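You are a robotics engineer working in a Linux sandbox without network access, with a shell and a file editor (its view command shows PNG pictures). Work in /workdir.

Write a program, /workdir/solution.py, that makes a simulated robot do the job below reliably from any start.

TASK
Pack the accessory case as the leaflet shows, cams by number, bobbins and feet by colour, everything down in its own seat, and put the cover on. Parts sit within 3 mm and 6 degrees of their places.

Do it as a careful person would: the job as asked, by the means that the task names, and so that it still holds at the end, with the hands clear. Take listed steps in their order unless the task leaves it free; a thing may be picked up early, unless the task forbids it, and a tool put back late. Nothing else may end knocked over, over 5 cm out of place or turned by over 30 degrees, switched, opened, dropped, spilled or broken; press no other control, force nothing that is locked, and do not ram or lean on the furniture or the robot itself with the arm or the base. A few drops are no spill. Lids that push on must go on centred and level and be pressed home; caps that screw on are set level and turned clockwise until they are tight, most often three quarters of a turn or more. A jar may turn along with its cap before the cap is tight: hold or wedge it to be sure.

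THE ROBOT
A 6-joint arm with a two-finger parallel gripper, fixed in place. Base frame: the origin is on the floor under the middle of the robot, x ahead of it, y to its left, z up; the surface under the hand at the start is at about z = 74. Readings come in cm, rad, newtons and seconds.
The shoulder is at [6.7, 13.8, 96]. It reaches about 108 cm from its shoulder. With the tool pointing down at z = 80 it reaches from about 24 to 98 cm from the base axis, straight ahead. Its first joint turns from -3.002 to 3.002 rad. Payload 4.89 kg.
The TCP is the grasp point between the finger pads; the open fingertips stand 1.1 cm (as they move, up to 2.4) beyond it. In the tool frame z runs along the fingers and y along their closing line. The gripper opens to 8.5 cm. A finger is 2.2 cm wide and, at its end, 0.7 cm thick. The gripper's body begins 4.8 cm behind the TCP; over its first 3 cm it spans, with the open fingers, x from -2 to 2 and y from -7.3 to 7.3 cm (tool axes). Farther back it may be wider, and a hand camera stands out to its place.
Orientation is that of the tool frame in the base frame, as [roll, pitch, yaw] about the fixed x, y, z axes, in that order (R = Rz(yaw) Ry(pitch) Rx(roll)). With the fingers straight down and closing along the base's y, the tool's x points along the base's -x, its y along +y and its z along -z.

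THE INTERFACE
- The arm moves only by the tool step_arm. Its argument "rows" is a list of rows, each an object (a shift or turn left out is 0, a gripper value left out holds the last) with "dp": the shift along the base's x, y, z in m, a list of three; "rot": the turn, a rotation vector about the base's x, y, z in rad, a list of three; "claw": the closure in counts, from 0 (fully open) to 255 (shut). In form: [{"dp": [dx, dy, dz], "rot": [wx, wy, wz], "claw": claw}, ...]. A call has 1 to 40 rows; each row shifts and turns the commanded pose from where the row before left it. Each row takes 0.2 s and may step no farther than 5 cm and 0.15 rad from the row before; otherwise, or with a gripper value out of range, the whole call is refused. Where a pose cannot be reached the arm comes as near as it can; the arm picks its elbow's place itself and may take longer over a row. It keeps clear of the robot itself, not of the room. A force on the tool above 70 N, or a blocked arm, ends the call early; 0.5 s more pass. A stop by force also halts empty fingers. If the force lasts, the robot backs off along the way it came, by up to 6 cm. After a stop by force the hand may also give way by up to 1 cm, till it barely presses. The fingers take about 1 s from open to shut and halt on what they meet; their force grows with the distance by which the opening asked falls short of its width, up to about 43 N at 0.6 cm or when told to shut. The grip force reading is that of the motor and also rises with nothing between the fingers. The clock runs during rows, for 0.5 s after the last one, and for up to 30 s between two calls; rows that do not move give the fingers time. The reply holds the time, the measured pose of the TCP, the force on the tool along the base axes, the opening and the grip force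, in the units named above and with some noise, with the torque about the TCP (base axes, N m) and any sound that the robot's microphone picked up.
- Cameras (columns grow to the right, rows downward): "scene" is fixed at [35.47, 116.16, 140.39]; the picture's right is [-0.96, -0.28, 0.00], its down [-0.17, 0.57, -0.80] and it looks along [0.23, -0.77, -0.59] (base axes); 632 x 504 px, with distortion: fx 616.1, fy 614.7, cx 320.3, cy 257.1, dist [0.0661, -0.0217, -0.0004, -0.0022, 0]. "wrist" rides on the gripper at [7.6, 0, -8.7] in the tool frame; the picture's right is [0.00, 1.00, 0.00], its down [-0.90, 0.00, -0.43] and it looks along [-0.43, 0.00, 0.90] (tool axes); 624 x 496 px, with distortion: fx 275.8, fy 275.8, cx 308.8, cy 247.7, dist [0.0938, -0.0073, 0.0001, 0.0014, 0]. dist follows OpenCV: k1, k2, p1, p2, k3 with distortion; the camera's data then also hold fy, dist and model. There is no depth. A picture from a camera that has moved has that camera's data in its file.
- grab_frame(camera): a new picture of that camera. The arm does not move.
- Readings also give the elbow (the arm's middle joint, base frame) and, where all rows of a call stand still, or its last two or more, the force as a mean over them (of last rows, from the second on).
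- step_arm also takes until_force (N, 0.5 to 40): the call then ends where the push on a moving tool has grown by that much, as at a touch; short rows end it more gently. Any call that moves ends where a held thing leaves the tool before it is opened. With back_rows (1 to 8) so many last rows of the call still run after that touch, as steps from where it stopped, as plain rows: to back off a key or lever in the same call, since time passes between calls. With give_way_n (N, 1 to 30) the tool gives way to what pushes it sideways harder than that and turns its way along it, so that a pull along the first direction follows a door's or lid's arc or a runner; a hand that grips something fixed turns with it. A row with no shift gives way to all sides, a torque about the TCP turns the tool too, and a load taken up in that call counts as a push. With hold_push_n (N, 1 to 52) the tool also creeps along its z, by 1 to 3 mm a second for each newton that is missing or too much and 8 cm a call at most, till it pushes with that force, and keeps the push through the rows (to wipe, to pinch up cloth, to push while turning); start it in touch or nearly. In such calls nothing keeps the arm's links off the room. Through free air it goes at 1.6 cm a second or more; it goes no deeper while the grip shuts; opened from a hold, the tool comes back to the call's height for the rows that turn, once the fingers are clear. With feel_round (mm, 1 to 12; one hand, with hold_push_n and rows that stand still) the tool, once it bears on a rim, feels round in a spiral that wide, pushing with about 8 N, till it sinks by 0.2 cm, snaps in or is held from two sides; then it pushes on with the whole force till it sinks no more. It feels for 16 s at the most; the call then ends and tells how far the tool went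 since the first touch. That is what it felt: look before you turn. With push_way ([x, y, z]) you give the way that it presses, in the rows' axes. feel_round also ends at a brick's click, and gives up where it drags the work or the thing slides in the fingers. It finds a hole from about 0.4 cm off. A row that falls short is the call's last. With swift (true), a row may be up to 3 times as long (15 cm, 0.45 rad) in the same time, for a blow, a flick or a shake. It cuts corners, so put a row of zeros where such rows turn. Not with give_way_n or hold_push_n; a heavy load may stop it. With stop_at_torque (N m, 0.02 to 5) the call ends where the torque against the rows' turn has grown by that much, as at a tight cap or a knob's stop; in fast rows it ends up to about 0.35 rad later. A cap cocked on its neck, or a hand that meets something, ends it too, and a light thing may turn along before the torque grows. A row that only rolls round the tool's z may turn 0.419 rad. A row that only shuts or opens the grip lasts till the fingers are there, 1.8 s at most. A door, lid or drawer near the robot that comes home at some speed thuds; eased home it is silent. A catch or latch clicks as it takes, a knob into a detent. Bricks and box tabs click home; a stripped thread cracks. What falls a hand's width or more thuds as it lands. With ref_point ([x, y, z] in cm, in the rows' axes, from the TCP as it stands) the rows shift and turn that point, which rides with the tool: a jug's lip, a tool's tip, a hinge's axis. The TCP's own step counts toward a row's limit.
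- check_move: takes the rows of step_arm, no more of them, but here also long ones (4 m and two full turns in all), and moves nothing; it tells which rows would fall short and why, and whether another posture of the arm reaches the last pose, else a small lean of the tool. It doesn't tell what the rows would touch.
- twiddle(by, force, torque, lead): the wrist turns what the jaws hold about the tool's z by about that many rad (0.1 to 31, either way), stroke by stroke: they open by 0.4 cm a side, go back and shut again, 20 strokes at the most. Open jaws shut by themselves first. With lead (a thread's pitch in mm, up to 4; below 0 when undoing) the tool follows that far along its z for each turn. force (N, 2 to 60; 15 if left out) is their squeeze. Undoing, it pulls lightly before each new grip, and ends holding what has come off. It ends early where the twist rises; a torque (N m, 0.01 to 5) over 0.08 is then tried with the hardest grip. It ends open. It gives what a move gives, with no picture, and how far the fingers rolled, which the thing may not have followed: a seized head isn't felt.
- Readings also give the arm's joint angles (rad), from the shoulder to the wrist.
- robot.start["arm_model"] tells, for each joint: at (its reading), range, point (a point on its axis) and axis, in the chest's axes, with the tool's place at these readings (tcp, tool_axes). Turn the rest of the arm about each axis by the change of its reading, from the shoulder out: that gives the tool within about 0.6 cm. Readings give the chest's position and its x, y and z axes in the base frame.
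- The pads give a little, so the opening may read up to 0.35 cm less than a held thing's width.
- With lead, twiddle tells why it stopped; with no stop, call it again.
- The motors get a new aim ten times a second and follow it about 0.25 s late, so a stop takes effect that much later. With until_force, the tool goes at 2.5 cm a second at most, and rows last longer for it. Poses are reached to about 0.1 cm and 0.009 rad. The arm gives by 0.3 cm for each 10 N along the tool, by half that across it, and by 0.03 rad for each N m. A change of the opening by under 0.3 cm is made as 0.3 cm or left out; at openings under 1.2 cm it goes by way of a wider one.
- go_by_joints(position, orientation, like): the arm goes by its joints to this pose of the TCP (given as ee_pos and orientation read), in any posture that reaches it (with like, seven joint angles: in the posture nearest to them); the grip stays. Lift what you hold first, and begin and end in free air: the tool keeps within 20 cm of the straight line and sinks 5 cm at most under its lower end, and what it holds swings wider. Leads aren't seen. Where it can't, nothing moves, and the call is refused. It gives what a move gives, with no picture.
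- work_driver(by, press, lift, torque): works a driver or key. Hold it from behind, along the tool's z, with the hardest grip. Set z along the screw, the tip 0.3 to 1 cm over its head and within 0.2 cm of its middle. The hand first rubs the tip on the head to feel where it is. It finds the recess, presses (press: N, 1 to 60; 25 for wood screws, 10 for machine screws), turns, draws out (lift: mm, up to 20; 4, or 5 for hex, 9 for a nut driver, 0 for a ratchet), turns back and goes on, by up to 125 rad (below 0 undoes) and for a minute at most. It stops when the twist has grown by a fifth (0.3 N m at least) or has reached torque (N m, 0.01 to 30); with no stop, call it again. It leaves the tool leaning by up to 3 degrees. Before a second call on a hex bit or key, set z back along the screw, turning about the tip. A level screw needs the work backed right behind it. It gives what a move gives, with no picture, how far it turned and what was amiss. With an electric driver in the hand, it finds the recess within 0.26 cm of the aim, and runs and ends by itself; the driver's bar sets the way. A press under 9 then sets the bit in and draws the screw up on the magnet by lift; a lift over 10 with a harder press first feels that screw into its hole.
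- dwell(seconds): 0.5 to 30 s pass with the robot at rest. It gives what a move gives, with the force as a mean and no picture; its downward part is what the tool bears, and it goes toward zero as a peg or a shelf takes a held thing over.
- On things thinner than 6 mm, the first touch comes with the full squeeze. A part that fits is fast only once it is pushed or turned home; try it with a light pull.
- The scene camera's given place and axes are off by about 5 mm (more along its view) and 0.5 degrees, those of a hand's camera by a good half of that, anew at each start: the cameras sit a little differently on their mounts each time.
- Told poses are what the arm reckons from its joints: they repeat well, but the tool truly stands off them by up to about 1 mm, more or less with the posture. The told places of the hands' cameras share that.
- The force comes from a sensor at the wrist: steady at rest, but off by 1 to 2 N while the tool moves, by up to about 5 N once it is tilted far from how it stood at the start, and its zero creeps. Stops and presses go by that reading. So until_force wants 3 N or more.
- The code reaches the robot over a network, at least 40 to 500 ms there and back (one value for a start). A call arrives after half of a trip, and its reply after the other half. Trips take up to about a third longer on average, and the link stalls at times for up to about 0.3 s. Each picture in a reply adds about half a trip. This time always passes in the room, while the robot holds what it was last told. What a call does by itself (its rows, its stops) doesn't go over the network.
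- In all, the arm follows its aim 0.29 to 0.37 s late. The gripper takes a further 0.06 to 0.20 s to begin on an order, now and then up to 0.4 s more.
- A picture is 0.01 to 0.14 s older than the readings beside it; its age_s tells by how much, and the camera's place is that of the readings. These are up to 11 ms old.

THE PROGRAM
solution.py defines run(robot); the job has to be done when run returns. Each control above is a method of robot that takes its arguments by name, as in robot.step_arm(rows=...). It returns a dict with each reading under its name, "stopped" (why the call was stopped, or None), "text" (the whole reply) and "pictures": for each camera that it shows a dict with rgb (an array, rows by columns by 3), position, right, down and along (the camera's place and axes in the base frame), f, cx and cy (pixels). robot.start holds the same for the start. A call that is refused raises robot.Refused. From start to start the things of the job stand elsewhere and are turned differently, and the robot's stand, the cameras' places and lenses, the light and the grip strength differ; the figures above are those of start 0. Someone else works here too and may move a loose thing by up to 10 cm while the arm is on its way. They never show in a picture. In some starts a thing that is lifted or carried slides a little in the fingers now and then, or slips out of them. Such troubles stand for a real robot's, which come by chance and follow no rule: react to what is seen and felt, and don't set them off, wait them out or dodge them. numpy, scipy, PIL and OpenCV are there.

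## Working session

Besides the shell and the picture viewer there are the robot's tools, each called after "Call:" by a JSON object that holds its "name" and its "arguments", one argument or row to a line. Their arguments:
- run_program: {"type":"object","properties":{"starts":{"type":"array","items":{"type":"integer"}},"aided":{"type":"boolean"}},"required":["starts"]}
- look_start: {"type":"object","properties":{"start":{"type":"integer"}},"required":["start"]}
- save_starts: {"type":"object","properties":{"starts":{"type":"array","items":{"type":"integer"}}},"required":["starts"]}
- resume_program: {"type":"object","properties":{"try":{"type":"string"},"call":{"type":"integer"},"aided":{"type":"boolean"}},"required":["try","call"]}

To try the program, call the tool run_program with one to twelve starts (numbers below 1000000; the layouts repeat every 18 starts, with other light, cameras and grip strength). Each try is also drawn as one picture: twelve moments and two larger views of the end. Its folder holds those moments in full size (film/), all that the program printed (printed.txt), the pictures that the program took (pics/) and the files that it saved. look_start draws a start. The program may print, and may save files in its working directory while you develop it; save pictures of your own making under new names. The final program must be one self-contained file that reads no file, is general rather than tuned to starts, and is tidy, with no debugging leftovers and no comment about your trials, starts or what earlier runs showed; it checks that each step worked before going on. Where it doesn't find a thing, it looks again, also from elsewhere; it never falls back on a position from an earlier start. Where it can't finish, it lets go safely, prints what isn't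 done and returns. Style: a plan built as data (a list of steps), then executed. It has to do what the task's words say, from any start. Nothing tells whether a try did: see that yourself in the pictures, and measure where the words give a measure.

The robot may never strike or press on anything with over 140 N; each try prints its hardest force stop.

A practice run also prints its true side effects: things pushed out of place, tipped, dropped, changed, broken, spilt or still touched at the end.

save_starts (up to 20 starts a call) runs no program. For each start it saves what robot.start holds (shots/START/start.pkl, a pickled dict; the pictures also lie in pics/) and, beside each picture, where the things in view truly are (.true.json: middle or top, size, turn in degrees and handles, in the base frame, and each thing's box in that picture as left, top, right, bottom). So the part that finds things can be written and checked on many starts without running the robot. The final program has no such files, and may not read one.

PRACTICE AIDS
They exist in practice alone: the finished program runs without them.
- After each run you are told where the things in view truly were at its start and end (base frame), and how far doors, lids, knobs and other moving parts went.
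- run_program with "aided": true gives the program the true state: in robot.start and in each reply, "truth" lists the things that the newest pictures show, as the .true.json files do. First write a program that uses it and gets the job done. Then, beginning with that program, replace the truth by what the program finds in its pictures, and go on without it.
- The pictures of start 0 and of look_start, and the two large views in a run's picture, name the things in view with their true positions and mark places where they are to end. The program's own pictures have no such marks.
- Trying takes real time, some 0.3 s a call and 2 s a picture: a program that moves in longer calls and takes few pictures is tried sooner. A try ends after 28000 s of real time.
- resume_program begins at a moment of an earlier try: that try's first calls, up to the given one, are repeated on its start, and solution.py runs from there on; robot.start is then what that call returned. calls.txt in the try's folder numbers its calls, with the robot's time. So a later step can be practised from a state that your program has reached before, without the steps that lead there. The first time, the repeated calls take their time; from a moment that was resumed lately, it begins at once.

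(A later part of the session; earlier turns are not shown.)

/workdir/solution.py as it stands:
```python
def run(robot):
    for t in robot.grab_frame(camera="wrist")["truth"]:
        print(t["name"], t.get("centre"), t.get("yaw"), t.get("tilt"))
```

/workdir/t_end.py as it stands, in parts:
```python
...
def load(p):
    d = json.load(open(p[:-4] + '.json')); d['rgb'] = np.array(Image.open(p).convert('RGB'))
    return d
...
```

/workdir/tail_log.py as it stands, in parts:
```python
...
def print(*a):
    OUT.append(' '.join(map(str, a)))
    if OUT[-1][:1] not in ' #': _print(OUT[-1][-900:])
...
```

Call:
{"name": "resume_program", "arguments": {
  "try": "030_start4513",
  "call": 464,
  "aided": true
}}

```text
start 4513: the program ran to its end; ended at 907 s after 1 calls; force stops 0; side effects: none; picture: runs/033_start4513/film.png
truly, at the start (base frame, cm): stitch cam middle [86.0, 0.5, 76.2], turned -90.0 degrees; stitch cam middle [79.5, 7.5, 76.2], turned -90.0 degrees; stitch cam middle [79.5, -6.5, 76.2], turned -90.0 degrees; stitch cam middle [73.0, 0.5, 76.2], turned -90.0 degrees; stitch cam middle [86.0, 7.5, 76.2], turned -90.0 degrees; wound bobbin middle [73.0, -6.5, 76.2], turned -90.0 degrees; wound bobbin middle [73.0, 7.5, 76.2], turned -90.0 degrees; wound bobbin middle [86.0, -6.5, 76.2], turned -90.0 degrees; wound bobbin middle [79.5, 0.5, 76.2], turned -90.0 degrees; zigzag foot middle [76.5, 40.8, 76.4], turned 94.0 degrees; roller foot middle [73.5, 52.4, 76.4], turned -90.0 degrees; glide foot middle [64.6, 40.6, 75.2], turned 137.0 degrees; waxed thread reel middle [96.9, 36.7, 77.3], turned -54.0 degrees; oiler middle [90.8, -1.1, 77.8], turned -178.0 degrees; needle tube middle [96.4, -1.1, 77.7], turned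 -90.0 degrees; race brush middle [73.7, 60.6, 75.9], turned 13.0 degrees
truly, at the end (base frame, cm): stitch cam middle [83.7, 32.2, 77.2], turned -91.0 degrees; stitch cam middle [83.7, 28.1, 77.2], turned -90.0 degrees; stitch cam middle [83.7, 24.0, 77.2], turned -90.0 degrees; stitch cam middle [83.7, 19.9, 77.2], turned -90.0 degrees; stitch cam middle [83.7, 15.8, 77.2], turned -90.0 degrees; wound bobbin middle [79.4, 32.6, 77.3], turned -120.0 degrees; wound bobbin middle [79.4, 29.5, 77.3], turned -15.0 degrees; wound bobbin middle [79.4, 26.4, 77.3], turned -90.0 degrees; wound bobbin middle [79.4, 23.3, 77.3], turned -90.0 degrees; zigzag foot middle [75.2, 32.6, 78.0], turned -90.0 degrees; roller foot middle [75.2, 29.3, 78.0], turned -90.0 degrees; glide foot middle [75.2, 26.0, 78.0], turned -90.0 degrees; waxed thread reel middle [79.4, 19.5, 78.9], turned -54.0 degrees; oiler middle [79.4, 15.4, 79.4], turned -179.0 degrees; needle tube middle [75.3, 22.7, 79.3], turned -90.0 degrees; race brush middle [75.1, 17.4, 77.5], turned -90.0 degrees
stitch cam [83.7, 32.2, 77.2] -91.0 0
stitch cam [83.7, 28.1, 77.2] -90.0 0
stitch cam [83.7, 24.0, 77.2] -90.0 0
stitch cam [83.7, 19.9, 77.2] -90.0 0
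stitch cam [83.7, 15.8, 77.2] -90.0 0
wound bobbin [79.4, 32.6, 77.3] -120.0 0
wound bobbin [79.4, 29.5, 77.3] -15.0 0
wound bobbin [79.4, 26.4, 77.3] -90.0 0
wound bobbin [79.4, 23.3, 77.3] -90.0 0
zigzag foot [75.2, 32.6, 78.0] -90.0 0
roller foot [75.2, 29.3, 78.0] -90.0 0
glide foot [75.2, 26.0, 78.0] -90.0 0
waxed thread reel [79.4, 19.5, 78.9] -54.0 0
oiler [79.4, 15.4, 79.4] -179.0 0
needle tube [75.3, 22.7, 79.3] -90.0 0
race brush [75.1, 17.4, 77.5] -90.0 0
```

```bash
cd /workdir; cp final_candidate_2.py solution.py
```

```text
(no output)
```

```bash
cd /workdir; ls pics | grep -i -E "leaf|sheet|lf" ; ls -t pics | wc -l; ls runs | head -12; python - <<'EOF'
import json
d = json.load(open('shots/4517/pics/000_scene.true.json'))
for t in d['things']:
    if t['name'] in ('oiler', 'waxed thread reel', 'needle tube', 'wound bobbin', 'stitch cam'): print(t)
EOF
```

```text
leaflet.png
17
002_start1
003_start0
004_start0
005_start0
007_start0
008_start0
009_start1
009_start13
009_start8
010_start5
011_start5
012_start5
{'name': 'stitch cam', 'centre': [71.0, 0.5, 76.2], 'size': [3.3, 3.3, 0.8], 'yaw': -90.0, 'tilt': 0, 'foot_top_z': [75.8, 76.6], 'box': [337, 210, 356, 222]}
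{'name': 'stitch cam', 'centre': [64.5, 7.5, 76.2], 'size': [3.3, 3.3, 0.8], 'yaw': -90.0, 'tilt': 0, 'foot_top_z': [75.8, 76.6], 'box': [341, 239, 361, 254]}
{'name': 'stitch cam', 'centre': [64.5, -6.5, 76.2], 'size': [3.3, 3.3, 0.8], 'yaw': -90.0, 'tilt': 0, 'foot_top_z': [75.8, 76.6], 'box': [387, 206, 406, 219]}
{'name': 'stitch cam', 'centre': [58.0, 0.5, 76.2], 'size': [3.3, 3.3, 0.8], 'yaw': -90.0, 'tilt': 0, 'foot_top_z': [75.8, 76.6], 'box': [395, 236, 414, 250]}
{'name': 'stitch cam', 'centre': [71.0, 7.5, 76.2], 'size': [3.3, 3.3, 0.8], 'yaw': -90.0, 'tilt': 0, 'foot_top_z': [75.8, 76.6], 'box': [313, 226, 332, 239]}
{'name': 'wound bobbin', 'centre': [58.0, -6.5, 76.2], 'size': [2.1, 2.1, 1.1], 'yaw': -90.0, 'tilt': 0, 'foot_top_z': [75.7, 76.8], 'box': [420, 220, 432, 231]}
{'name': 'wound bobbin', 'centre': [58.0, 7.5, 76.2], 'size': [2.1, 2.1, 1.1], 'yaw': -90.0, 'tilt': 0, 'foot_top_z': [75.7, 76.8], 'box': [374, 255, 387, 268]}
{'name': 'wound bobbin', 'centre': [71.0, -6.5, 76.2], 'size': [2.1, 2.1, 1.1], 'yaw': -90.0, 'tilt': 0, 'foot_top_z': [75.7, 76.8], 'box': [364, 195, 374, 206]}
{'name': 'wound bobbin', 'centre': [64.5, 0.5, 76.2], 'size': [2.1, 2.1, 1.1], 'yaw': -90.0, 'tilt': 0, 'foot_top_z': [75.7, 76.8], 'box': [369, 223, 381, 235]}
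{'name': 'waxed thread reel', 'centre': [81.2, 7.4, 77.3], 'size': [3.0, 3.0, 4.2], 'yaw': -132.0, 'tilt': 0, 'foot_top_z': [75.2, 79.4], 'box': [273, 193, 290, 221]}
{'name': 'oiler', 'centre': [74.4, -12.3, 77.8], 'size': [2.4, 2.4, 5.2], 'yaw': -100.0, 'tilt': 0, 'foot_top_z': [75.2, 80.4], 'box': [366, 164, 379, 189]}
{'name': 'needle tube', 'centre': [83.3, -17.0, 76.5], 'size': [1.5, 1.5, 5.0], 'yaw': 29.0, 'tilt': 0, 'foot_top_z': [74.0, 79.0], 'box': [349, 147, 356, 168]}
```

View /workdir/pics/leaflet.png

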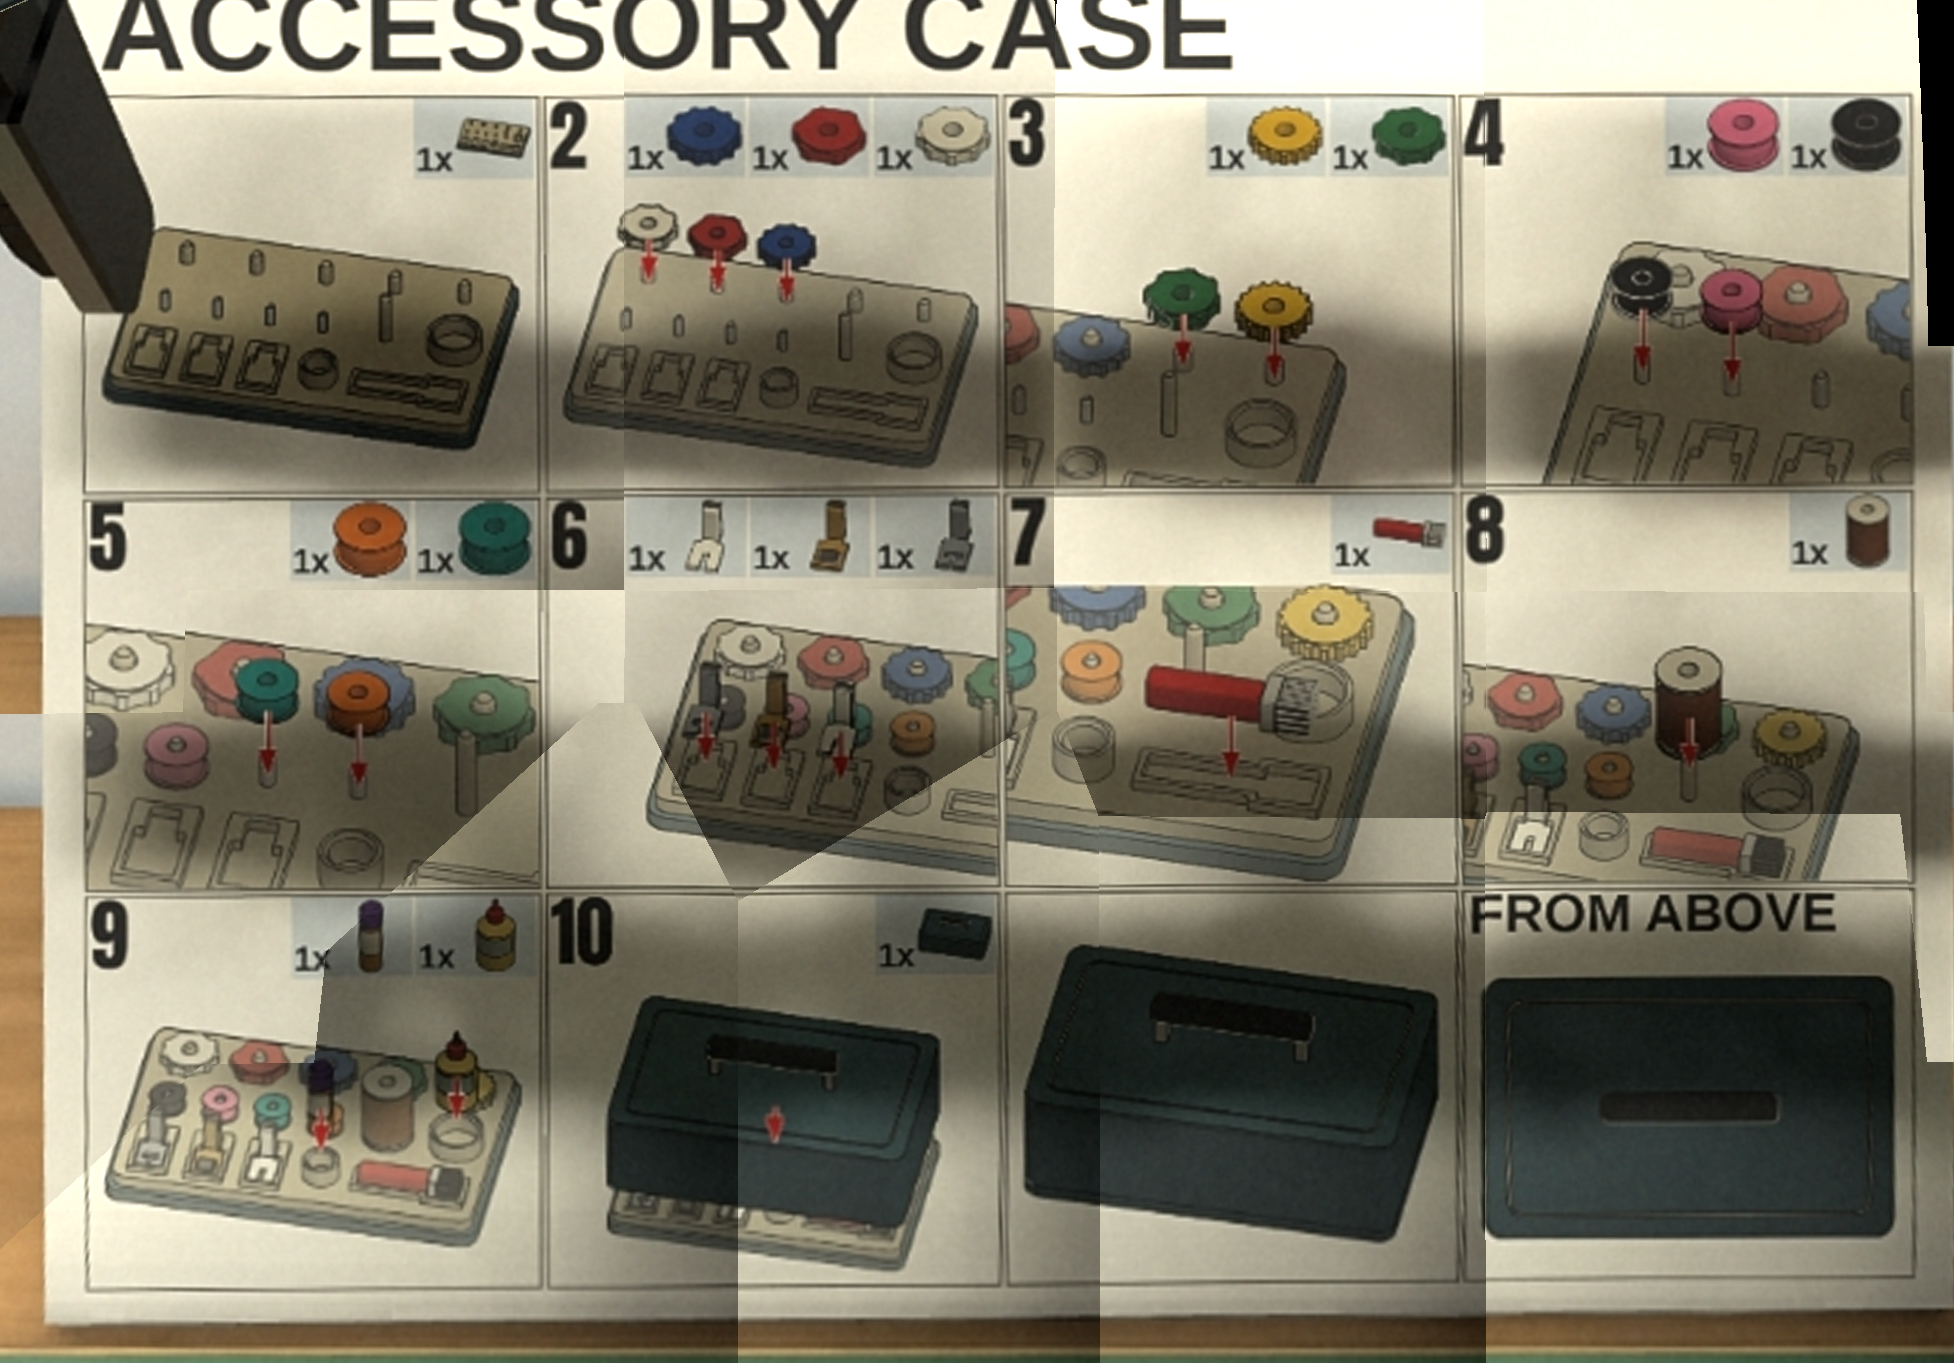

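```bash
cd /workdir; grep -l "no free way" runs/02[3-9]*/printed.txt runs/030*/printed.txt; cat t_x.py; cat sec; for r in $(grep -l "no free way" runs/02[6-8]*/trace.txt); do echo $r; grep -n -B7 -A6 "no free way" $r | cut -c1-220; done | head -90
```

```text
runs/023_start9/printed.txt
runs/027_start194/printed.txt
runs/028_start229/printed.txt
runs/029_start366/printed.txt
runs/030_start4506/printed.txt
exec(open('/workdir/t_plan.py').read().split("if __name__")[0])
def scout(r,n,layout):
    ns=list(r.log); v,w0,f,e=r.at([m for m in ns if m>24][0]); vs=[]
    for m in ns[:11]:
        v=r.view(m); v.attach(v.tool,v.gap,e['mount']); vs.append(v)
    v,w,f,e=r.at(n); st=pickle.load(open(f'shots/{layout}/start.pkl','rb')); w.arm=Arm(types.SimpleNamespace(start=st)); w.arm.aim=e['tool']
    s=Scout.__new__(Scout); s.world,s.finder,s.overview,s.load=w,f,vs,None; s.first_seen=[w0.things[p] for p in PARTS if p in w0.things]; s.mount=e['mount']
    return s,w,f
if __name__=='__main__':
  r=Run('027_start194'); s,w,f=scout(r,314,14); k=KINDS['grey foot']; t=time.time()
  sp=s.free_spots(k); print([carry(w.pose('board'),p) for p in sp],time.time()-t); p=Planner(w); tr=p.plan(k,sp,False)
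  a=w.pose(k.name)@tr.approach; b=w.pose('board')@tr.goal@inv(tr.hold); print(a[:3,3],b[:3,3],w.arm.solve(a),w.arm.solve(b))
  r=Run('027_start196'); s,w,f=scout(r,84,16); k=KINDS['cam 2']; vs=[r.view(n) for n in (74,76,78,80,82,84)]
  print(f.leads(k,vs),f.leads(k,[r.view(n) for n in (64,66)]))
  P=f.leads(k,vs)[0]
  for az in (-.9,.9): print([T[:3,3] for T in itertools.islice(w.viewpoints(P,22,np.arctan2(P[1],P[0])+az,.5,s.mount,[k.name]),2)])
  for anyhow in (False,True):
    T,sc=f.search(k,[r.view(n) for n in (62,90)],P,anyhow); print(carry(T,k.shape.middle),np.degrees(k.tilt(T)),T[:3,2],sc)
  w.put(k.name,k.shape,T); p=Planner(w); chain(w,p,k.name,True)
  T=pose((86.6,10.4,75.9),turn(-Y*np.radians(60)))@pose(-k.shape.middle); T=shifted(T,w.pose('board')[:3,3]-(70,19,75.2))
  w.put(k.name,k.shape,T); p=Planner(w); chain(w,p,k.name,True)
#!/bin/bash
# sec RUN FROM TO : a section of a trace
sed -n "/$2/,/$3/p" runs/$1/trace.txt | grep -v 'big tray 0.[5678].*moved \[ *-\?0\.[0 ]' | grep -v shows_through | cut -c1-${W:-160}
runs/027_start194/trace.txt
198-    fingers asked 0.60 gap 3.16 force 24 F [ 0.1 -1.   1. ] [303 0.0s]
199-    search grey foot 0.66 [68.84 53.09 75.88] yaw 27.9 tilt 99  [314 0.6s]
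200-    inspect grey foot [68.85 53.01 76.51] 0.74 [68.84 53.09 75.88] yaw 27.9 tilt 99 TRUE [68.9, 53.1, 75.8] y28 t99 [314 0.7s]
201-    plan grey foot onto board open 2.20 w 0.8 grip [0.9  0.   2.08] lean 54/20 skew 0 [314 0.1s]
202-    track grey foot 0.75 moved [-0.03 -0.03] 0.1 [319 0.0s]
203-    fingers asked -0.20 gap 0.88 force 24 F [0.5 0.4 1.8] [322 0.0s]
204-    track grey foot 0.62 moved [0.05 0.04] -0.0 [323 0.0s]
205:grey foot: there is no free way
206-    feel stop 0.35 short, F [ 0.3 -0.6  1.9] M [-0.1   0.24  0.09] [327 0.0s]
207-    search grey foot 0.66 [68.76 52.97 75.88] yaw 28.3 tilt 99  [336 0.6s]
208-    inspect grey foot [68.85 53.01 75.89] 0.74 [68.76 52.97 75.88] yaw 28.3 tilt 99 TRUE [68.8, 53.0, 75.8] y28 t99 [336 0.7s]
209-    plan grey foot onto board open 2.20 w 0.8 grip [0.9  0.   2.08] lean 54/20 skew 0 [336 0.1s]
210-    track grey foot 0.74 moved [-0.01 -0.03] 0.1 [339 0.0s]
211-    fingers asked -0.20 gap 0.92 force 24 F [0.7 0.3 2. ] [342 0.0s]
212-    track grey foot 0.59 moved [0.07 0.05] -0.0 [343 0.0s]
213:grey foot: there is no free way
214-    feel stop 0.36 short, F [0.7 0.3 2. ] M [-0.12  0.25 -0.02] [347 0.0s]
215-    search grey foot 0.65 [68.78 53.03 75.88] yaw 28.0 tilt 99  [356 0.6s]
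216-    inspect grey foot [68.85 53.01 75.88] 0.73 [68.78 53.03 75.88] yaw 28.0 tilt 99 TRUE [68.9, 53.1, 75.8] y28 t99 [356 0.7s]
217-    plan grey foot onto board open 2.20 w 0.8 grip [0.9  0.   2.08] lean 54/20 skew 0 [356 0.1s]
218-    track grey foot 0.69 moved [0.03 0.02] 0.0 [359 0.0s]
219-    fingers asked -0.20 gap 0.88 force 24 F [ 0.  -0.1  1.1] [362 0.0s]
220-    track grey foot 0.62 moved [-0.07 -0.03] -0.0 [363 0.0s]
221:grey foot: there is no free way
222-    feel stop 0.38 short, F [ 0.7 -0.1  1.8] M [-0.13  0.27  0.06] [367 0.0s]
223-    search grey foot 0.65 [68.94 53.11 75.88] yaw 29.0 tilt 99  [376 0.6s]
224-    inspect grey foot [68.85 53.01 75.89] 0.73 [68.94 53.11 75.88] yaw 29.0 tilt 99 TRUE [69.0, 53.1, 75.8] y28 t99 [376 0.7s]
225-    plan grey foot onto board open 2.20 w 0.8 grip [0.9  0.   2.08] lean 54/20 skew 0 [376 0.1s]
226-    track grey foot 0.74 moved [-0.   -0.05] 0.1 [379 0.0s]
227-    fingers asked -0.20 gap 0.92 force 24 F [1.  0.3 2. ] [382 0.0s]
228-    track grey foot 0.63 moved [-0.07 -0.03] 0.0 [383 0.0s]
229:grey foot: there is no free way
230-    feel stop 0.39 short, F [ 1.  -0.4  2.6] M [-0.12  0.33  0.11] [387 0.0s]
231-    search grey foot 0.64 [68.92 53.07 75.88] yaw 29.8 tilt 99  [396 0.6s]
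232-    inspect grey foot [68.85 53.01 75.88] 0.72 [68.92 53.07 75.88] yaw 29.8 tilt 99 TRUE [69.0, 53.1, 75.8] y29 t99 [396 0.8s]
233-    plan grey foot onto board open 2.20 w 0.8 grip [0.9  0.   2.08] lean 54/20 skew 0 [396 0.1s]
234-    track grey foot 0.74 moved [ 0.01 -0.01] 0.2 [399 0.0s]
235-    fingers asked -0.20 gap 0.88 force 24 F [ 0.4 -0.1  1.1] [402 0.0s]
236-    track grey foot 0.70 moved [-0.  0.] 0.0 [403 0.0s]
237:grey foot: there is no free way
238-    feel stop 0.38 short, F [0.6 0.3 2.3] M [-0.18  0.28  0.01] [407 0.0s]
239-    search grey foot 0.66 [68.8  53.03 75.88] yaw 29.3 tilt 99  [416 0.6s]
240-    inspect grey foot [68.85 53.01 75.89] 0.74 [68.8  53.03 75.88] yaw 29.3 tilt 99 TRUE [68.9, 53.1, 75.8] y29 t99 [416 0.8s]
241-    plan grey foot onto board open 2.20 w 0.8 grip [0.9  0.   2.08] lean 54/20 skew 0 [416 0.1s]
242-    track grey foot 0.73 moved [-0.   -0.01] 0.1 [419 0.0s]
243-    fingers asked -0.20 gap 0.88 force 24 F [0.5 0.1 1.3] [422 0.0s]
244-    track grey foot 0.59 moved [-0.02 -0.02] 0.0 [423 0.0s]
245:grey foot: there is no free way
246-    feel stop 0.37 short, F [0.5 0.  1.7] M [-0.18  0.28  0.03] [427 0.0s]
247-    search grey foot 0.64 [68.92 53.15 75.88] yaw 29.2 tilt 99  [436 0.6s]
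248-    inspect grey foot [68.85 53.01 75.88] 0.72 [68.92 53.15 75.88] yaw 29.2 tilt 99 TRUE [69.0, 53.2, 75.8] y29 t99 [436 0.8s]
249-    plan grey foot onto board open 2.20 w 0.8 grip [0.9  0.   2.08] lean 54/20 skew 0 [436 0.1s]
250-    track grey foot 0.76 moved [-0.02 -0.05] 0.1 [439 0.0s]
251-    fingers asked -0.20 gap 0.92 force 24 F [ 0.7 -0.4  1.9] [442 0.0s]
252-    track grey foot 0.69 moved [0.05 0.03] 0.0 [443 0.0s]
253:grey foot: there is no free way
254-    feel stop 0.40 short, F [ 0.4 -0.1  1.2] M [-0.1   0.18  0.05] [447 0.0s]
255-    search grey foot 0.65 [68.82 53.07 75.88] yaw 29.4 tilt 99  [458 0.6s]
256-    inspect grey foot [68.85 53.01 75.89] 0.73 [68.82 53.07 75.88] yaw 29.4 tilt 99 TRUE [68.9, 53.1, 75.8] y29 t99 [458 0.8s]
257-    plan grey foot onto board open 2.20 w 0.8 grip [0.9  0.   2.08] lean 54/20 skew 0 [458 0.1s]
258-    track grey foot 0.72 moved [ 0.05 -0.02] 0.1 [461 0.0s]
259-    fingers asked -0.20 gap 0.92 force 24 F [ 0.6 -0.2  1.3] [464 0.0s]
260-    track grey foot 0.67 moved [0.05 0.02] 0.0 [465 0.0s]
261:grey foot: there is no free way
262-    feel stop 0.65 short, F [ 0.8 -0.4  1.4] M [-0.08  0.21  0.07] [469 0.0s]
263-    search grey foot 0.66 [68.52 52.95 75.88] yaw 29.1 tilt 99  [478 0.6s]
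264-    inspect grey foot [68.85 53.01 75.89] 0.74 [68.52 52.95 75.88] yaw 29.1 tilt 99 TRUE [68.6, 53.0, 75.8] y29 t99 [478 0.7s]
265-    plan grey foot onto board open 2.20 w 0.8 grip [0.9  0.   2.08] lean 54/20 skew 0 [478 0.1s]
266-    track grey foot 0.73 moved [ 0.01 -0.04] 0.1 [481 0.0s]
267-    fingers asked -0.20 gap 0.92 force 24 F [ 0.9 -0.3  1.3] [484 0.0s]
268-    track grey foot 0.61 moved [-0.05 -0.02] 0.0 [485 0.0s]
269:grey foot: there is no free way
270-    feel stop 0.41 short, F [1.  0.1 1.9] M [-0.14  0.29  0.06] [489 0.0s]
271-    search grey foot 0.65 [68.9  52.99 75.88] yaw 30.4 tilt 99  [498 0.6s]
272-    inspect grey foot [68.85 53.01 75.88] 0.73 [68.9  52.99 75.88] yaw 30.4 tilt 99 TRUE [69.0, 53.0, 75.8] y30 t99 [498 0.7s]
273-    plan grey foot onto board open 2.20 w 0.8 grip [0.9  0.   2.08] lean 54/20 skew 0 [498 0.1s]
274-    track grey foot 0.79 moved [ 0.03 -0.01] 0.2 [501 0.0s]
275-    fingers asked -0.20 gap 0.92 force 24 F [ 0.1 -0.4  3.1] [504 0.0s]
276-    track grey foot 0.65 moved [0.03 0.03] -0.0 [505 0.0s]
277:grey foot: there is no free way
278-    feel stop 0.37 short, F [ 0.6 -0.4  2.2] M [-0.13  0.3   0.05] [509 0.0s]
279-    search grey foot 0.63 [68.8  53.18 75.88] yaw 30.0 tilt 99  [518 0.6s]
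280-    inspect grey foot [68.85 53.01 75.88] 0.71 [68.8  53.18 75.88] yaw 30.0 tilt 99 TRUE [68.9, 53.2, 75.8] y29 t99 [518 0.7s]
281-    plan grey foot onto board open 2.20 w 0.8 grip [0.9  0.   2.08] lean 54/20 skew 0 [518 0.1s]
282-    track grey foot 0.73 moved [-0.01 -0.06] 0.1 [521 0.0s]
283-    fingers asked -0.20 gap 0.92 force 24 F [ 0.8 -1.2  1.2] [524 0.0s]
284-    track grey foot 0.63 moved [0.09 0.03] 0.0 [525 0.0s]
285:grey foot: there is no free way
286-    feel stop 0.39 short, F [ 0.2 -0.6  2.5] M [-0.14  0.32  0.07] [529 0.0s]
```

```bash
cd /workdir; cat t_chain.py; cat dev.py; cat tail_log.py | cut -c1-200
```

```text
"""random resting places: how many transfers to the seat?"""
exec(open('/workdir/t_plan.py').read().split("if __name__")[0])
from multiprocessing import Pool
import io,contextlib
def one(seed):
    rng=np.random.default_rng(seed); s=int(rng.choice([3,6,12,13,int(rng.integers(18)),int(rng.integers(18))])); w=world_of(s); i=int(rng.integers(16)); name=PARTS[i]; k=KINDS[name]
    for n in PARTS[:i]:
        if KINDS[n].stand: w.put(n+"'s stand",STAND,w.pose(n))
        w.put(n,KINDS[n].shape,w.pose('tray')@KINDS[n].seat)
    if k.stand: w.put(name+"'s stand",STAND,w.pose(name))
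    w.drop(name); B=w.pose('board')
    for _ in range(3000):
        rest=pose(R=turn(Z*rng.uniform(0,7)))@k.rests([k.downs[rng.integers(1,len(k.downs))]])[0]
        T=B@pose((rng.uniform(-13,13),rng.uniform(-35,35),.02))@rest
        if w.clearance(k.shape,T,('board',),.5)>0: break
    w.put(name,k.shape,T); p=Planner(w); t=time.process_time(); out=io.StringIO()
    with contextlib.redirect_stdout(out): chain(w,p,name,True)
    o=out.getvalue(); return seed,s,name,o.count('\n'),' tray ' in o,time.process_time()-t,o
with Pool(2) as p: R=p.map(one,range(int(sys.argv[1]),int(sys.argv[2])),chunksize=2)
print(Counter((r[3],r[4]) for r in R), 'max time %.0f'%max(r[5] for r in R))
for r in R:
    if r[3]>3 or not r[4]: print(r[:6]); print(r[6])
import sys,time,pickle,glob
sys.path.insert(0,'/workdir')
for _f in sorted(glob.glob('/workdir/src/p*.py')): exec(compile(open(_f).read(),_f,'exec'))
import lib,truth
np.set_printoptions(precision=2,suppress=True,linewidth=170)
def told(c): 
    U,_,Vt=np.linalg.svd(np.c_[c['right'],c['down'],c['along']]); return pose(c['position'],U@Vt)
def grid_of(s):
    g=np.array([t['centre'] for t in truth.things(s%18) if t['name'] in('stitch cam','wound bobbin')]); return (g.min(0)+g.max(0))/2
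def show(v,items=(),at=None,size=None,f=3,col=(255,0,255),gain=None):
    im=np.clip(v.rgb*(gain or 150/np.percentile(v.rgb,90)),0,255).astype(np.uint8); im=cv2.resize(im,None,fx=f,fy=f,interpolation=cv2.INTER_CUBIC)
    for shape,T in items:
        _,uv,n=v.edges(shape,T)
        for p in uv: cv2.circle(im,tuple(np.round((p+.5)*f-.5).astype(int)),1 if f>2 else 0,col,-1)
    if size:
        c=(v.pixels(np.array(at))+.5)*f; im=cv2.getRectSubPix(im,(size,size),tuple(map(float,c)))
    return np.ascontiguousarray(im[::-1,::-1])
def logged(path):
    told_mount,log,t0,t1=pickle.load(open(path,'rb'))
    vs=[]
    for e in log:
        v=View(e[0]); v.attach(v.camera@inv(told_mount),e[1],told_mount); v.tag=e[3] if len(e)>3 else None; v.read=e[2]; vs.append(v)
    return told_mount,vs,t0,t1
def fit_dims(build,P,views,T,free_pose,D=None,fit_cam=False,reaches=(3,2,2,1.5,1.5,1.5),arm=0.0,fixed=()):
    """dims P (dict), pose twist, camera correction, per-view shift"""
    keys=[k for k in P if k not in fixed]; nk=len(keys); nv=len(views)
    x=np.r_[[P[k] for k in keys],np.zeros(12+3*nv)]; x0=x.copy()
    sp=np.r_[np.full(nk,.3),np.where(free_pose,1.,1e-6),np.r_[[.4]*3,[.01]*3] if fit_cam else np.full(6,1e-6),np.full(3*nv,max(arm,1e-6))]
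    cams=[v.camera.copy() for v in views]
    def rel(x,i): return inv(pose(x[nk+12+3*i:nk+15+3*i])@cams[i]@twist(x[nk+6:nk+12]))@T@twist(x[nk:nk+6])
    def allpts(shape,eye):
        h=shape.hides; shape.hides=lambda p,e,g:np.zeros(len(p),bool); r=shape.edges(eye); shape.hides=h; return r
    for reach in reaches:
        mk=lambda x:build({**P,**dict(zip(keys,x[:nk]))})
        S=mk(x); Ss=[mk(x+1e-4*np.eye(len(x))[j]) for j in range(nk)]
        J=[];M=[];W=[]
        for i,v in enumerate(views):
            H=rel(x,i); eye=inv(H)[:3,3]; p,t=allpts(S,eye)
            ok=~S.hides(p,eye,-.012)&v.sees(carry(v.camera@H,p))
            uv=v.lens(carry(H,p[ok])); al=v.lens(carry(H,p[ok]+.05*t[ok]))-uv; n=unit(al)[:,::-1]*(1,-1)
            m,c=v.nearest_edges(uv,n,reach); Ji=np.zeros((len(uv),len(x)))
            for j in range(len(x)):
                if j<nk:
                    q=allpts(Ss[j],eye)[0]
                    if len(q)!=len(p): continue
                    u2=v.lens(carry(H,q[ok]))
                else: u2=v.lens(carry(rel(x+1e-4*np.eye(len(x))[j],i),p[ok]))
                Ji[:,j]=((u2-uv)*n).sum(1)/1e-4
            J.append(Ji);M.append(m);W.append(c)
        J=np.vstack(J);M=np.concatenate(M);W=np.concatenate(W);d=np.zeros(len(x))
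        for _ in range(6):
            w=W/(1+((M-J@d)/(.4*reach))**2)**2
            d=np.linalg.solve(J.T*w@J+np.diag(sp**-2),J.T*w@M-(x-x0)/sp**2)
        x=x+d; r=M-J@d
    print('n',len(r),'med',np.median(abs(r)).round(3),'share',(W*np.exp(-(r/1.3)**2)).mean().round(3))
    return {**P,**{k:round(float(a),3) for k,a in zip(keys,x[:nk])}},T@twist(x[nk:nk+6]),x[nk+6:nk+12],x[nk+12:].reshape(-1,3)

def calibrated(path,s):
    M,vs,t0,t1=logged(path); g=grid_of(s)
    T=pose(g+(0,23.5,.6),turn(-Z*np.pi/2))
    x,sh,n=fit_edges([Sighting(v,TRAY,lambda x,v=v:(v.camera@twist(x[6:]),T@twist(x))) for v in vs[6:11]],[1,1,.5,1e-6,1e-6,.1,.4,.4,.4,.01,.01,.01],[8,6,4,3,2,2,1.5])
    T=T@twist(x)
    for v in vs: v.attach(v.tool,v.gap,M@twist(x[6:]))
    return T,vs,t0+t1
GRID={'cam 1':(6.5,0),'cam 2':(0,7),'cam 3':(0,-7),'cam 4':(-6.5,0),'cam 5':(6.5,7),'black bobbin':(-6.5,-7),'pink bobbin':(-6.5,7),'teal bobbin':(6.5,-7),'orange bobbin':(0,0)}
NAMES={'zigzag foot':'grey foot','roller foot':'brass foot','glide foot':'white foot','race brush':'brush','waxed thread reel':'reel','oiler':'oiler','needle tube':'needle tube','accessory case cover':'cover'}
def true_places(s):
    g=grid_of(s); out={k:dict(centre=g+(*v,0),yaw=-90,tilt=0) for k,v in GRID.items()}
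    for t in truth.things(s%18):
        if t['name'] in NAMES: out[NAMES[t['name']]]=t
    return out
def staged(path,s):
    T,vs,tr=calibrated(path,s); g=grid_of(s); off=T[:3,3]-g-(0,23.5,.6)
    w=World(None); w.put('tray',TRAY,T); B=T@pose((0,5.5,-1.6),turn(Z*np.pi/2)); w.put('board',BOARD,B)
    for name,(shape,at) in FURNITURE.items(): w.put(name,shape,B@pose((*at,-1.2)))
    w.put('cover',KINDS['cover'].shape,T@pose((-26.5,7,-1.6)))
    f=Finder(w); f.set_balance(vs[6:11])
    return f,w,vs,off

import json,os
def shape_of(n): return STAND if 'stand' in n else TRAY if n=='tray' else BOARD if n=='board' else FURNITURE[n][0] if n in FURNITURE else KINDS[n].shape
class Run:
    """pictures and world states of a logged run"""
    def __init__(s,name):
        s.dir=[d for d in sorted(glob.glob('/workdir/runs/*')) if os.path.basename(d).startswith(name)][0]
        s.log={e['n']:e for e in pickle.load(open(s.dir+'/log.pkl','rb'))}
        files=sorted(glob.glob(s.dir+'/pics/*_wrist.png'),key=lambda f:int(os.path.basename(f).split('_')[0]))
        s.files=dict(zip(s.log,files[len(files)-len(s.log):]))
    def view(s,n):
        e=s.log[n]; j=json.load(open(s.files[n][:-3]+'json')); j=j.get('camera',j) if isinstance(j.get('camera'),dict) else j
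        j['rgb']=cv2.imread(s.files[n])[:,:,::-1]
        v=View(j); v.attach(e['tool'],e['gap'],e['mount']); return v
    def at(s,n):
        e=s.log[n]; w=World(None)
        for k,T in e['things'].items(): w.put(k,shape_of(k),T)
        for k,(shape,at) in FURNITURE.items():
            if 'board' in w.things: w.put(k,shape,w.pose('board')@pose((*at,-BOARD_HEIGHT)))
        f=Finder(w); f.balance=e['balance']
        return s.view(n),w,f,e
def tile(ims,cols=None):
    cols=cols or len(ims); h=max(i.shape[0] for i in ims); w=max(i.shape[1] for i in ims)
    out=np.zeros((h*-(-len(ims)//cols),w*cols,3),np.uint8)
    for k,i in enumerate(ims): out[k//cols*h:k//cols*h+i.shape[0],k%cols*w:k%cols*w+i.shape[1]]=i if i.ndim==3 else i[...,None]
    return out


# DEV
import pickle, time, traceback
np.set_printoptions(precision=2, suppress=True, linewidth=200)
LOG, CALLS, WATCHDOG = [], [], 2300
_print, OUT = print, []
def print(*a):
    OUT.append(' '.join(map(str, a)))
    if OUT[-1][:1] not in ' #': _print(OUT[-1][-900:])
class Spy:
    def __init__(s, robot):
        s.r = robot; s.start = robot.start; s.Refused = robot.Refused; s.n = 0; s.pics = 0; s.t = 0; s.truth = []
    def __getattr__(s, name):
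        f = getattr(s.r, name)
        def g(**kw):
            r = f(**kw); s.n += 1
            if name == 'grab_frame': s.pics += 1; s.truth = r.get('truth') or []; return r
            s.t = r['time']
            if s.t > WATCHDOG: raise RuntimeError('watchdog')
            m = ' '.join(map(str, ('      call', s.n, len(kw.get('rows', ())), {k: v for k, v in kw.items() if k != 'rows'}, 't%.0f' % r['time'], np.array(r['ee_pos']), 'F', np.array(r['contact_force'
            CALLS.append(m)
            if r.get('stopped') and 'until_force' not in kw or r.get('sound'): print(m)
            return r
        return g
def trace(cls, name, show):
    f = getattr(cls, name)
    def g(self, *a, **k):
        t = time.process_time(); r = f(self, *a, **k); m = show(self, a, r)
        if m: print('   ', name, m, '[%d %.1fs]' % (SPY.n, time.process_time() - t))
        return r
    setattr(cls, name, g)
def before(cls, name, show):
    f = getattr(cls, name)
    def g(self, *a, **k):
        print(show(self, a)); return f(self, *a, **k)
    setattr(cls, name, g)
def ps(k, T): return '%s yaw %.1f tilt %.0f' % (carry(T, k.shape.middle), np.degrees(heading(T)), np.degrees(np.arccos(np.clip(T[2, 2], -1, 1))))
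_look = Scout.look
def look(self):
    v = _look(self)
    LOG.append(dict(n=SPY.n, tool=v.tool, gap=v.gap, mount=self.mount, load=None if self.load is None else self.load[1], things={k: T for k, (_, T) in self.world.things.items()}, balance=self.finder.b
    return v
Scout.look = look
for _n in ('pack', 'check_parts', 'close'): before(Packer, _n, lambda s, a, _n=_n: '# %s %s t%.0f [%d]' % (_n, ' '.join(a), SPY.t, SPY.n))
trace(Finder, 'search', lambda s, a, r: '%s %.2f %s %s' % (a[0].name, r[1], '' if r[0] is None else ps(a[0], r[0]), 'anyhow' if len(a) > 3 else ''))
trace(Finder, 'track', lambda s, a, r: '%s %.2f moved %s %.1f' % (a[0].name, r[1], (r[0] - a[2])[:2, 3], np.degrees(rotvec(inv(a[2]) @ r[0])[2])))
trace(Finder, 'gauge', lambda s, a, r: '%s %.2f off %s %s' % (a[0].name, r[1], (inv(s.world.pose('tray')) @ r[0] - a[0].seat)[:3, 3], np.degrees(rotvec(inv(s.world.pose('tray')) @ r[0]))))
trace(Scout, 'confirm', lambda s, a, r: (len(a[1]) == 1 or not r) and a[0].name in s.world.things and s.world.over_tray(s.world.pose(a[0].name)[:3, 3], 0) and '%s %s' % (a[0].name, r))
trace(Finder, 'shows_through', lambda s, a, r: '%.2f' % r)
TRUE = {'grey foot': 'zigzag foot', 'brass foot': 'roller foot', 'white foot': 'glide foot', 'brush': 'race brush', 'reel': 'waxed thread reel', 'oiler': 'oiler', 'needle tube': 'needle tube', 'cover'
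def truly(name, near):
    label = TRUE.get(name, 'stitch cam' if 'cam' in name else 'wound bobbin')
    found = sorted([t for e in LOG[-2:] for t in e['truth'] if t['name'] == label], key=lambda t: norm(np.array(t['centre']) - near))
    return '' if not found else ' TRUE %s y%.0f t%.0f' % (found[0]['centre'], found[0]['yaw'], found[0]['tilt'])
trace(Scout, 'inspect', lambda s, a, r: '%s %s %s%s' % (a[0].name, a[1], r[1] > .33 and '%.2f %s' % (r[1], ps(a[0], r[0])), truly(a[0].name, r[0][:3, 3] if r[1] > .33 else a[1])))
def _checked(s, a, r):
    return ' | '.join(n[:3] + n[-1] + truly(n, s.world.pose('tray')[:3, 3] + s.world.pose('tray')[:3, :3] @ KINDS[n].seat[:3, 3])[5:] for n in PARTS)
trace(Packer, 'check_parts', _checked)
trace(Scout, 'find_cover', lambda s, a, r: '%s' % (r and ps(KINDS['cover'], s.world.pose('cover'))))
for _n in ('plan', 'plan_cover'): trace(Planner, _n, lambda s, a, r: '%s onto %s%s open %.2f w %.1f grip %s lean %.0f/%.0f skew %.0f' % (r.kind.name, r.onto, ' ROUGH' * r.grip.rough, r.opening, r.grip
trace(Arm, 'feel', lambda s, a, r: r and 'stop %.2f short, F %s M %s' % ((s.tool - a[0])[2, 3], np.array(s.reading['contact_force']), np.array(s.reading['wrist_torque'])))
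trace(Packer, 'lower', lambda s, a, r: 'short %.2f miss %s F %s' % (r, (s.arm.tool - a[1])[:2, 3], np.array(s.arm.reading['contact_force'])))
trace(Arm, 'fingers', lambda s, a, r: s.reading['gripper_force'] > 5 and 'asked %.2f gap %.2f force %.0f F %s' % (a[0], s.gap, s.reading['gripper_force'], np.array(s.reading['contact_force'])))
_fit, FITS = fit_edges, []
def fit_edges(sightings, spread, reaches, x=None):
    r = _fit(sightings, spread, reaches, x); FITS.append(r); del FITS[:-17]
    if len(spread) == 12: print('    calibration', r[0], '%.2f' % r[1])
    return r
def _held(s, a, r):
    if a[0].name == 'cover':
        x, share, n = max(FITS[-12:], key=lambda fit: fit[1] - 0.05 * norm(fit[0])); return '%.2f n%d %s' % (share, n, x.round(3))
    d, f = [max(F, key=lambda fit: fit[1] - 0.05 * norm(fit[0])) for F in (FITS[1:5], FITS[5:])]
    return '%s still %.2f n%d drop %.2f (%.2f) free %.2f %s' % ('SLID' if r else '', FITS[0][1], FITS[0][2], d[1], d[0][2], f[1], f[0][[2, 4]].round(3))
trace(Packer, 'follow_load', _held)
_big = fit_big
def fit_big(shape, T, views, others, **k):
    r = _big(shape, T, views, others, **k)
    if shape is TRAY or not k.get('near') or r[2] > 80 and r[1] < .4:
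        print('    big', 'tray' if shape is TRAY else 'board' if shape is BOARD else 'cover', '%.2f n%d moved %s %.2f [%d]' % (r[1], r[2], (r[0] - T)[:3, 3], np.degrees(rotvec(inv(T) @ r[0])[2]), SPY.
    return r
def spied(robot, job):
    global SPY
    SPY = Spy(robot)
    try: job(SPY)
    except Exception: print(traceback.format_exc())
    finally:
        pickle.dump(LOG, open('log.pkl', 'wb')); print('calls', SPY.n, 'pics', SPY.pics, 'cpu %.0f' % time.process_time())
        open('trace.txt', 'w').write('\n'.join(OUT) + '\n'); open('steps.txt', 'w').write('\n'.join(CALLS) + '\n')
```

```bash
cd /workdir; grep -n -B5 -A5 "no free way" runs/028_start229/trace.txt | cut -c1-170; cat t_plan.py | cut -c1-220; python - <<'EOF'
import glob, json, os
pics = sorted(glob.glob('runs/029_start366/pics/*_wrist.json'), key=lambda p: int(os.path.basename(p).split('_')[0]))
for p in pics[-32:-10]:
    d = json.load(open(p)); print(p[-14:-11], d['position'], d['along'], d['right'])
EOF
```

```text
206-    inspect brass foot [91.89  4.84 75.83] 0.80 [91.69  4.92 75.72] yaw 179.1 tilt 135 TRUE [91.7, 5.1, 75.7] y180 t135 [320 1.1s]
207-    plan brass foot onto board open 2.30 w 0.9 grip [-0.6   0.    2.18] lean 60/40 skew 0 [320 0.1s]
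208-    track brass foot 0.84 moved [0.02 0.02] -0.5 [323 0.0s]
209-    fingers asked -0.10 gap 0.89 force 38 F [-1.7 -0.8 -0.2] [326 0.0s]
210-    track brass foot 0.79 moved [-0.01  0.02] 0.0 [327 0.0s]
211:brass foot: there is no free way
212-    feel stop 0.35 short, F [-1.7 -1.3  0.6] M [ 0.11 -0.17  0.17] [331 0.0s]
213-    search brass foot 0.74 [91.93  6.93 75.72] yaw 178.5 tilt 135  [340 1.0s]
214-    inspect brass foot [91.89  6.84 75.72] 0.83 [91.93  6.93 75.72] yaw 178.5 tilt 135 TRUE [91.9, 7.0, 75.7] y179 t135 [340 1.2s]
215-    plan brass foot onto board open 2.30 w 0.9 grip [0.6  0.   2.18] lean 45/40 skew 0 [340 0.1s]
216-    track brass foot 0.70 moved [ 0.04 -0.05] 0.8 [343 0.0s]
--
248-    inspect white foot [73.97 40.88 75.72] 0.92 [74.03 40.95 75.72] yaw -166.3 tilt 135 TRUE [74.0, 41.0, 75.7] y-166 t135 [414 0.7s]
249-    plan white foot onto board open 2.30 w 0.9 grip [-0.6   0.    2.18] lean 60/40 skew 0 [414 0.1s]
250-    track white foot 0.92 moved [0.05 0.02] -0.1 [417 0.0s]
251-    fingers asked -0.10 gap 0.92 force 38 F [-1.6 -0.7 -0.1] [420 0.0s]
252-    track white foot 0.82 moved [0.03 0.08] -0.0 [421 0.0s]
253:white foot: there is no free way
254-    feel stop 0.39 short, F [-1.4 -0.9  0.6] M [ 0.11 -0.13  0.15] [425 0.0s]
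255-    search white foot 0.82 [73.9  40.86 75.72] yaw -165.2 tilt 135  [434 0.6s]
256-    inspect white foot [73.97 40.88 75.72] 0.92 [73.9  40.86 75.72] yaw -165.2 tilt 135 TRUE [73.9, 40.9, 75.7] y-165 t135 [434 0.8s]
257-    plan white foot onto board open 2.30 w 0.9 grip [0.6  0.   2.18] lean 45/40 skew 0 [434 0.1s]
258-    track white foot 0.82 moved [ 0.06 -0.09] 0.4 [439 0.0s]
exec(open('/workdir/dev.py').read())
import sys,types
def world_of(s):
    st=pickle.load(open(f'shots/{s}/start.pkl','rb')); arm=Arm(types.SimpleNamespace(start=st)); w=World(arm)
    g=grid_of(s); T=pose(g+(0,23.5,.6),turn(-Z*np.pi/2)); w.put('tray',TRAY,T)
    B=T@pose((0,5.5,-1.6),turn(Z*np.pi/2)); w.put('board',BOARD,B)
    for name,(shape,at) in FURNITURE.items(): w.put(name,shape,B@pose((*at,-1.2)))
    tp=true_places(s)
    C=T@pose((-26.5,7,-1.6))
    if s==2: C=pose((65.5,59,75.2))
    w.put('cover',KINDS['cover'].shape,C)
    for n,t in tp.items():
        if n=='cover': continue
        k=KINDS[n]; down=k.downs[0]
        if t['tilt']>45:
            down=k.downs[1] if 'foot' not in n or t['tilt']<95 else k.downs[2]
        P=pose(R=turn(Z*np.radians(t['yaw'])))@k.rests([down])[0]; c=np.array(t['centre'])
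        w.put(n,k.shape,shifted(P,c-carry(P,k.shape.middle)))
    return w
def spots_of(w,k):
    me=types.SimpleNamespace(world=w,load=None,finder=types.SimpleNamespace(is_bare=lambda *a:True),overview=[0],first_seen=[])
    return Scout.free_spots(me,k)
def settle(k,goal):
    """where it comes to rest"""
    if k.rights_itself(goal):
        tw=min(k.twins(goal),key=lambda T:-T[2,2]); R=turn(swing(tw[:3,2],Z))@tw[:3,:3]
    else:
        if k.round:
            a=angle_between(goal[2,:3],Z); d=min((np.array(d,float) for d in k.downs),key=lambda d:abs(angle_between(d,-Z)-a))
            b=angle_between(d,-Z); R=turn(unit(np.cross(Z,goal[:3,2]))*(b-a))@goal[:3,:3]
        else:
            tw,d=min(((tw,np.array(d,float)) for tw in k.twins(goal) for d in k.downs),key=lambda p:angle_between(-p[0][2,:3],p[1]))
            R=turn(swing(tw[:3,:3]@d,-Z))@tw[:3,:3]
    return shifted(k.grounded(R),np.r_[carry(goal,k.shape.middle)[:2],carry(goal,k.shape.vertices)[:,2].min()])
def chain(w,p,n,always=False):
    k=KINDS[n]
    for stage in range(6):
        t=time.time()
        try: tr=p.plan_cover(k.seat,'tray') if n=='cover' else p.plan(k,spots_of(w,k),False)
        except Trouble as e: print('   ',n,'FAIL',e,'%.1fs'%(time.time()-t)); break
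        a=w.pose(n)@tr.approach; goal=w.pose(tr.onto)@tr.goal; b=goal@inv(tr.hold)
        la,lb=[np.degrees(angle_between(x[:3,2],-Z)) for x in (a,b)]
        ra=w.clearance(hand_shape(tr.opening),a); rb=w.clearance(hand_shape(tr.grip.width+.55),b,(n,)); t=time.time()-t
        if always or la>1 or lb>1 or ra<.2 or rb<.14 or tr.onto!='tray' or t>2.5:
            print('    %-13s %-5s %s tilt %3.0f>%3.0f lean %2.0f/%2.0f room %.2f/%.2f open +%.2f yaw %4.0f/%4.0f'%(n,tr.onto,'R' if tr.grip.rough else ' ',np.degrees(k.tilt(w.pose(n))),np.degrees(k.tilt(goal)),la,lb,ra,r
        w.put(n,k.shape,goal if tr.onto=='tray' else settle(k,goal))
        if tr.onto=='tray': break
if __name__=='__main__':
  for s in map(int,sys.argv[1:]):
    w=world_of(s); p=Planner(w); print('layout',s)
    for n,k in KINDS.items(): chain(w,p,n)
333 [92.24, 31.06, 92.47] [-0.0019, -0.4269, -0.9043] [1.0, -0.0026, -0.0009]
337 [92.25, 31.03, 88.47] [-0.0019, -0.4273, -0.9041] [1.0, -0.0027, -0.0007]
341 [74.36, 37.23, 94.84] [-0.0019, -0.4268, -0.9043] [1.0, -0.0029, -0.0008]
349 [74.37, 37.16, 93.38] [-0.0012, -0.427, -0.9043] [1.0, -0.0029, -0.0]
352 [86.86, 9.31, 90.65] [0.6478, 0.0028, -0.7618] [-0.0071, 1.0, -0.0024]
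357 [87.05, 9.54, 83.31] [0.6476, -0.016, -0.7618] [0.0225, 0.9998, -0.002]
366 [79.62, 14.49, 95.27] [0.343, -0.3658, -0.8651] [0.7281, 0.6855, -0.0012]
368 [80.73, -1.82, 95.26] [0.2803, 0.4145, -0.8658] [-0.8319, 0.5549, -0.0038]
374 [87.74, 9.57, 95.56] [-0.084, -0.3261, -0.9416] [-0.967, 0.2549, -0.0021]
378 [87.73, 9.6, 89.41] [-0.0802, -0.3211, -0.9436] [-0.967, 0.2547, -0.0044]
390 [80.04, 14.74, 95.1] [0.341, -0.3646, -0.8665] [0.7324, 0.6808, 0.0018]
392 [80.81, -1.52, 95.09] [0.2781, 0.4146, -0.8666] [-0.8288, 0.5597, 0.0019]
397 [90.43, 20.03, 84.79] [-0.2406, -0.9118, -0.3326] [0.9669, -0.255, -0.0002]
401 [90.35, 20.23, 78.58] [-0.2406, -0.912, -0.3323] [0.9669, -0.2552, 0.0002]
411 [79.05, 22.14, 96.9] [0.3754, -0.3338, -0.8646] [0.6636, 0.7481, -0.0006]
413 [81.46, 5.79, 96.87] [0.2433, 0.4382, -0.8653] [-0.8783, 0.4779, -0.005]
416 [83.08, 7.96, 92.63] [0.2173, 0.3756, -0.901] [-0.8681, 0.4963, -0.0024]
420 [83.08, 7.98, 89.2] [0.2174, 0.3756, -0.9009] [-0.8679, 0.4967, -0.0023]
423 [66.22, 25.72, 95.58] [0.2172, 0.3757, -0.9009] [-0.8679, 0.4967, -0.0021]
435 [66.38, 25.83, 94.05] [0.2172, 0.3756, -0.9009] [-0.8679, 0.4966, -0.0022]
438 [73.82, -10.11, 92.58] [0.222, 0.3696, -0.9022] [-0.864, 0.5034, -0.0064]
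442 [73.86, -10.12, 87.87] [0.2219, 0.3699, -0.9022] [-0.8639, 0.5036, -0.0059]
```

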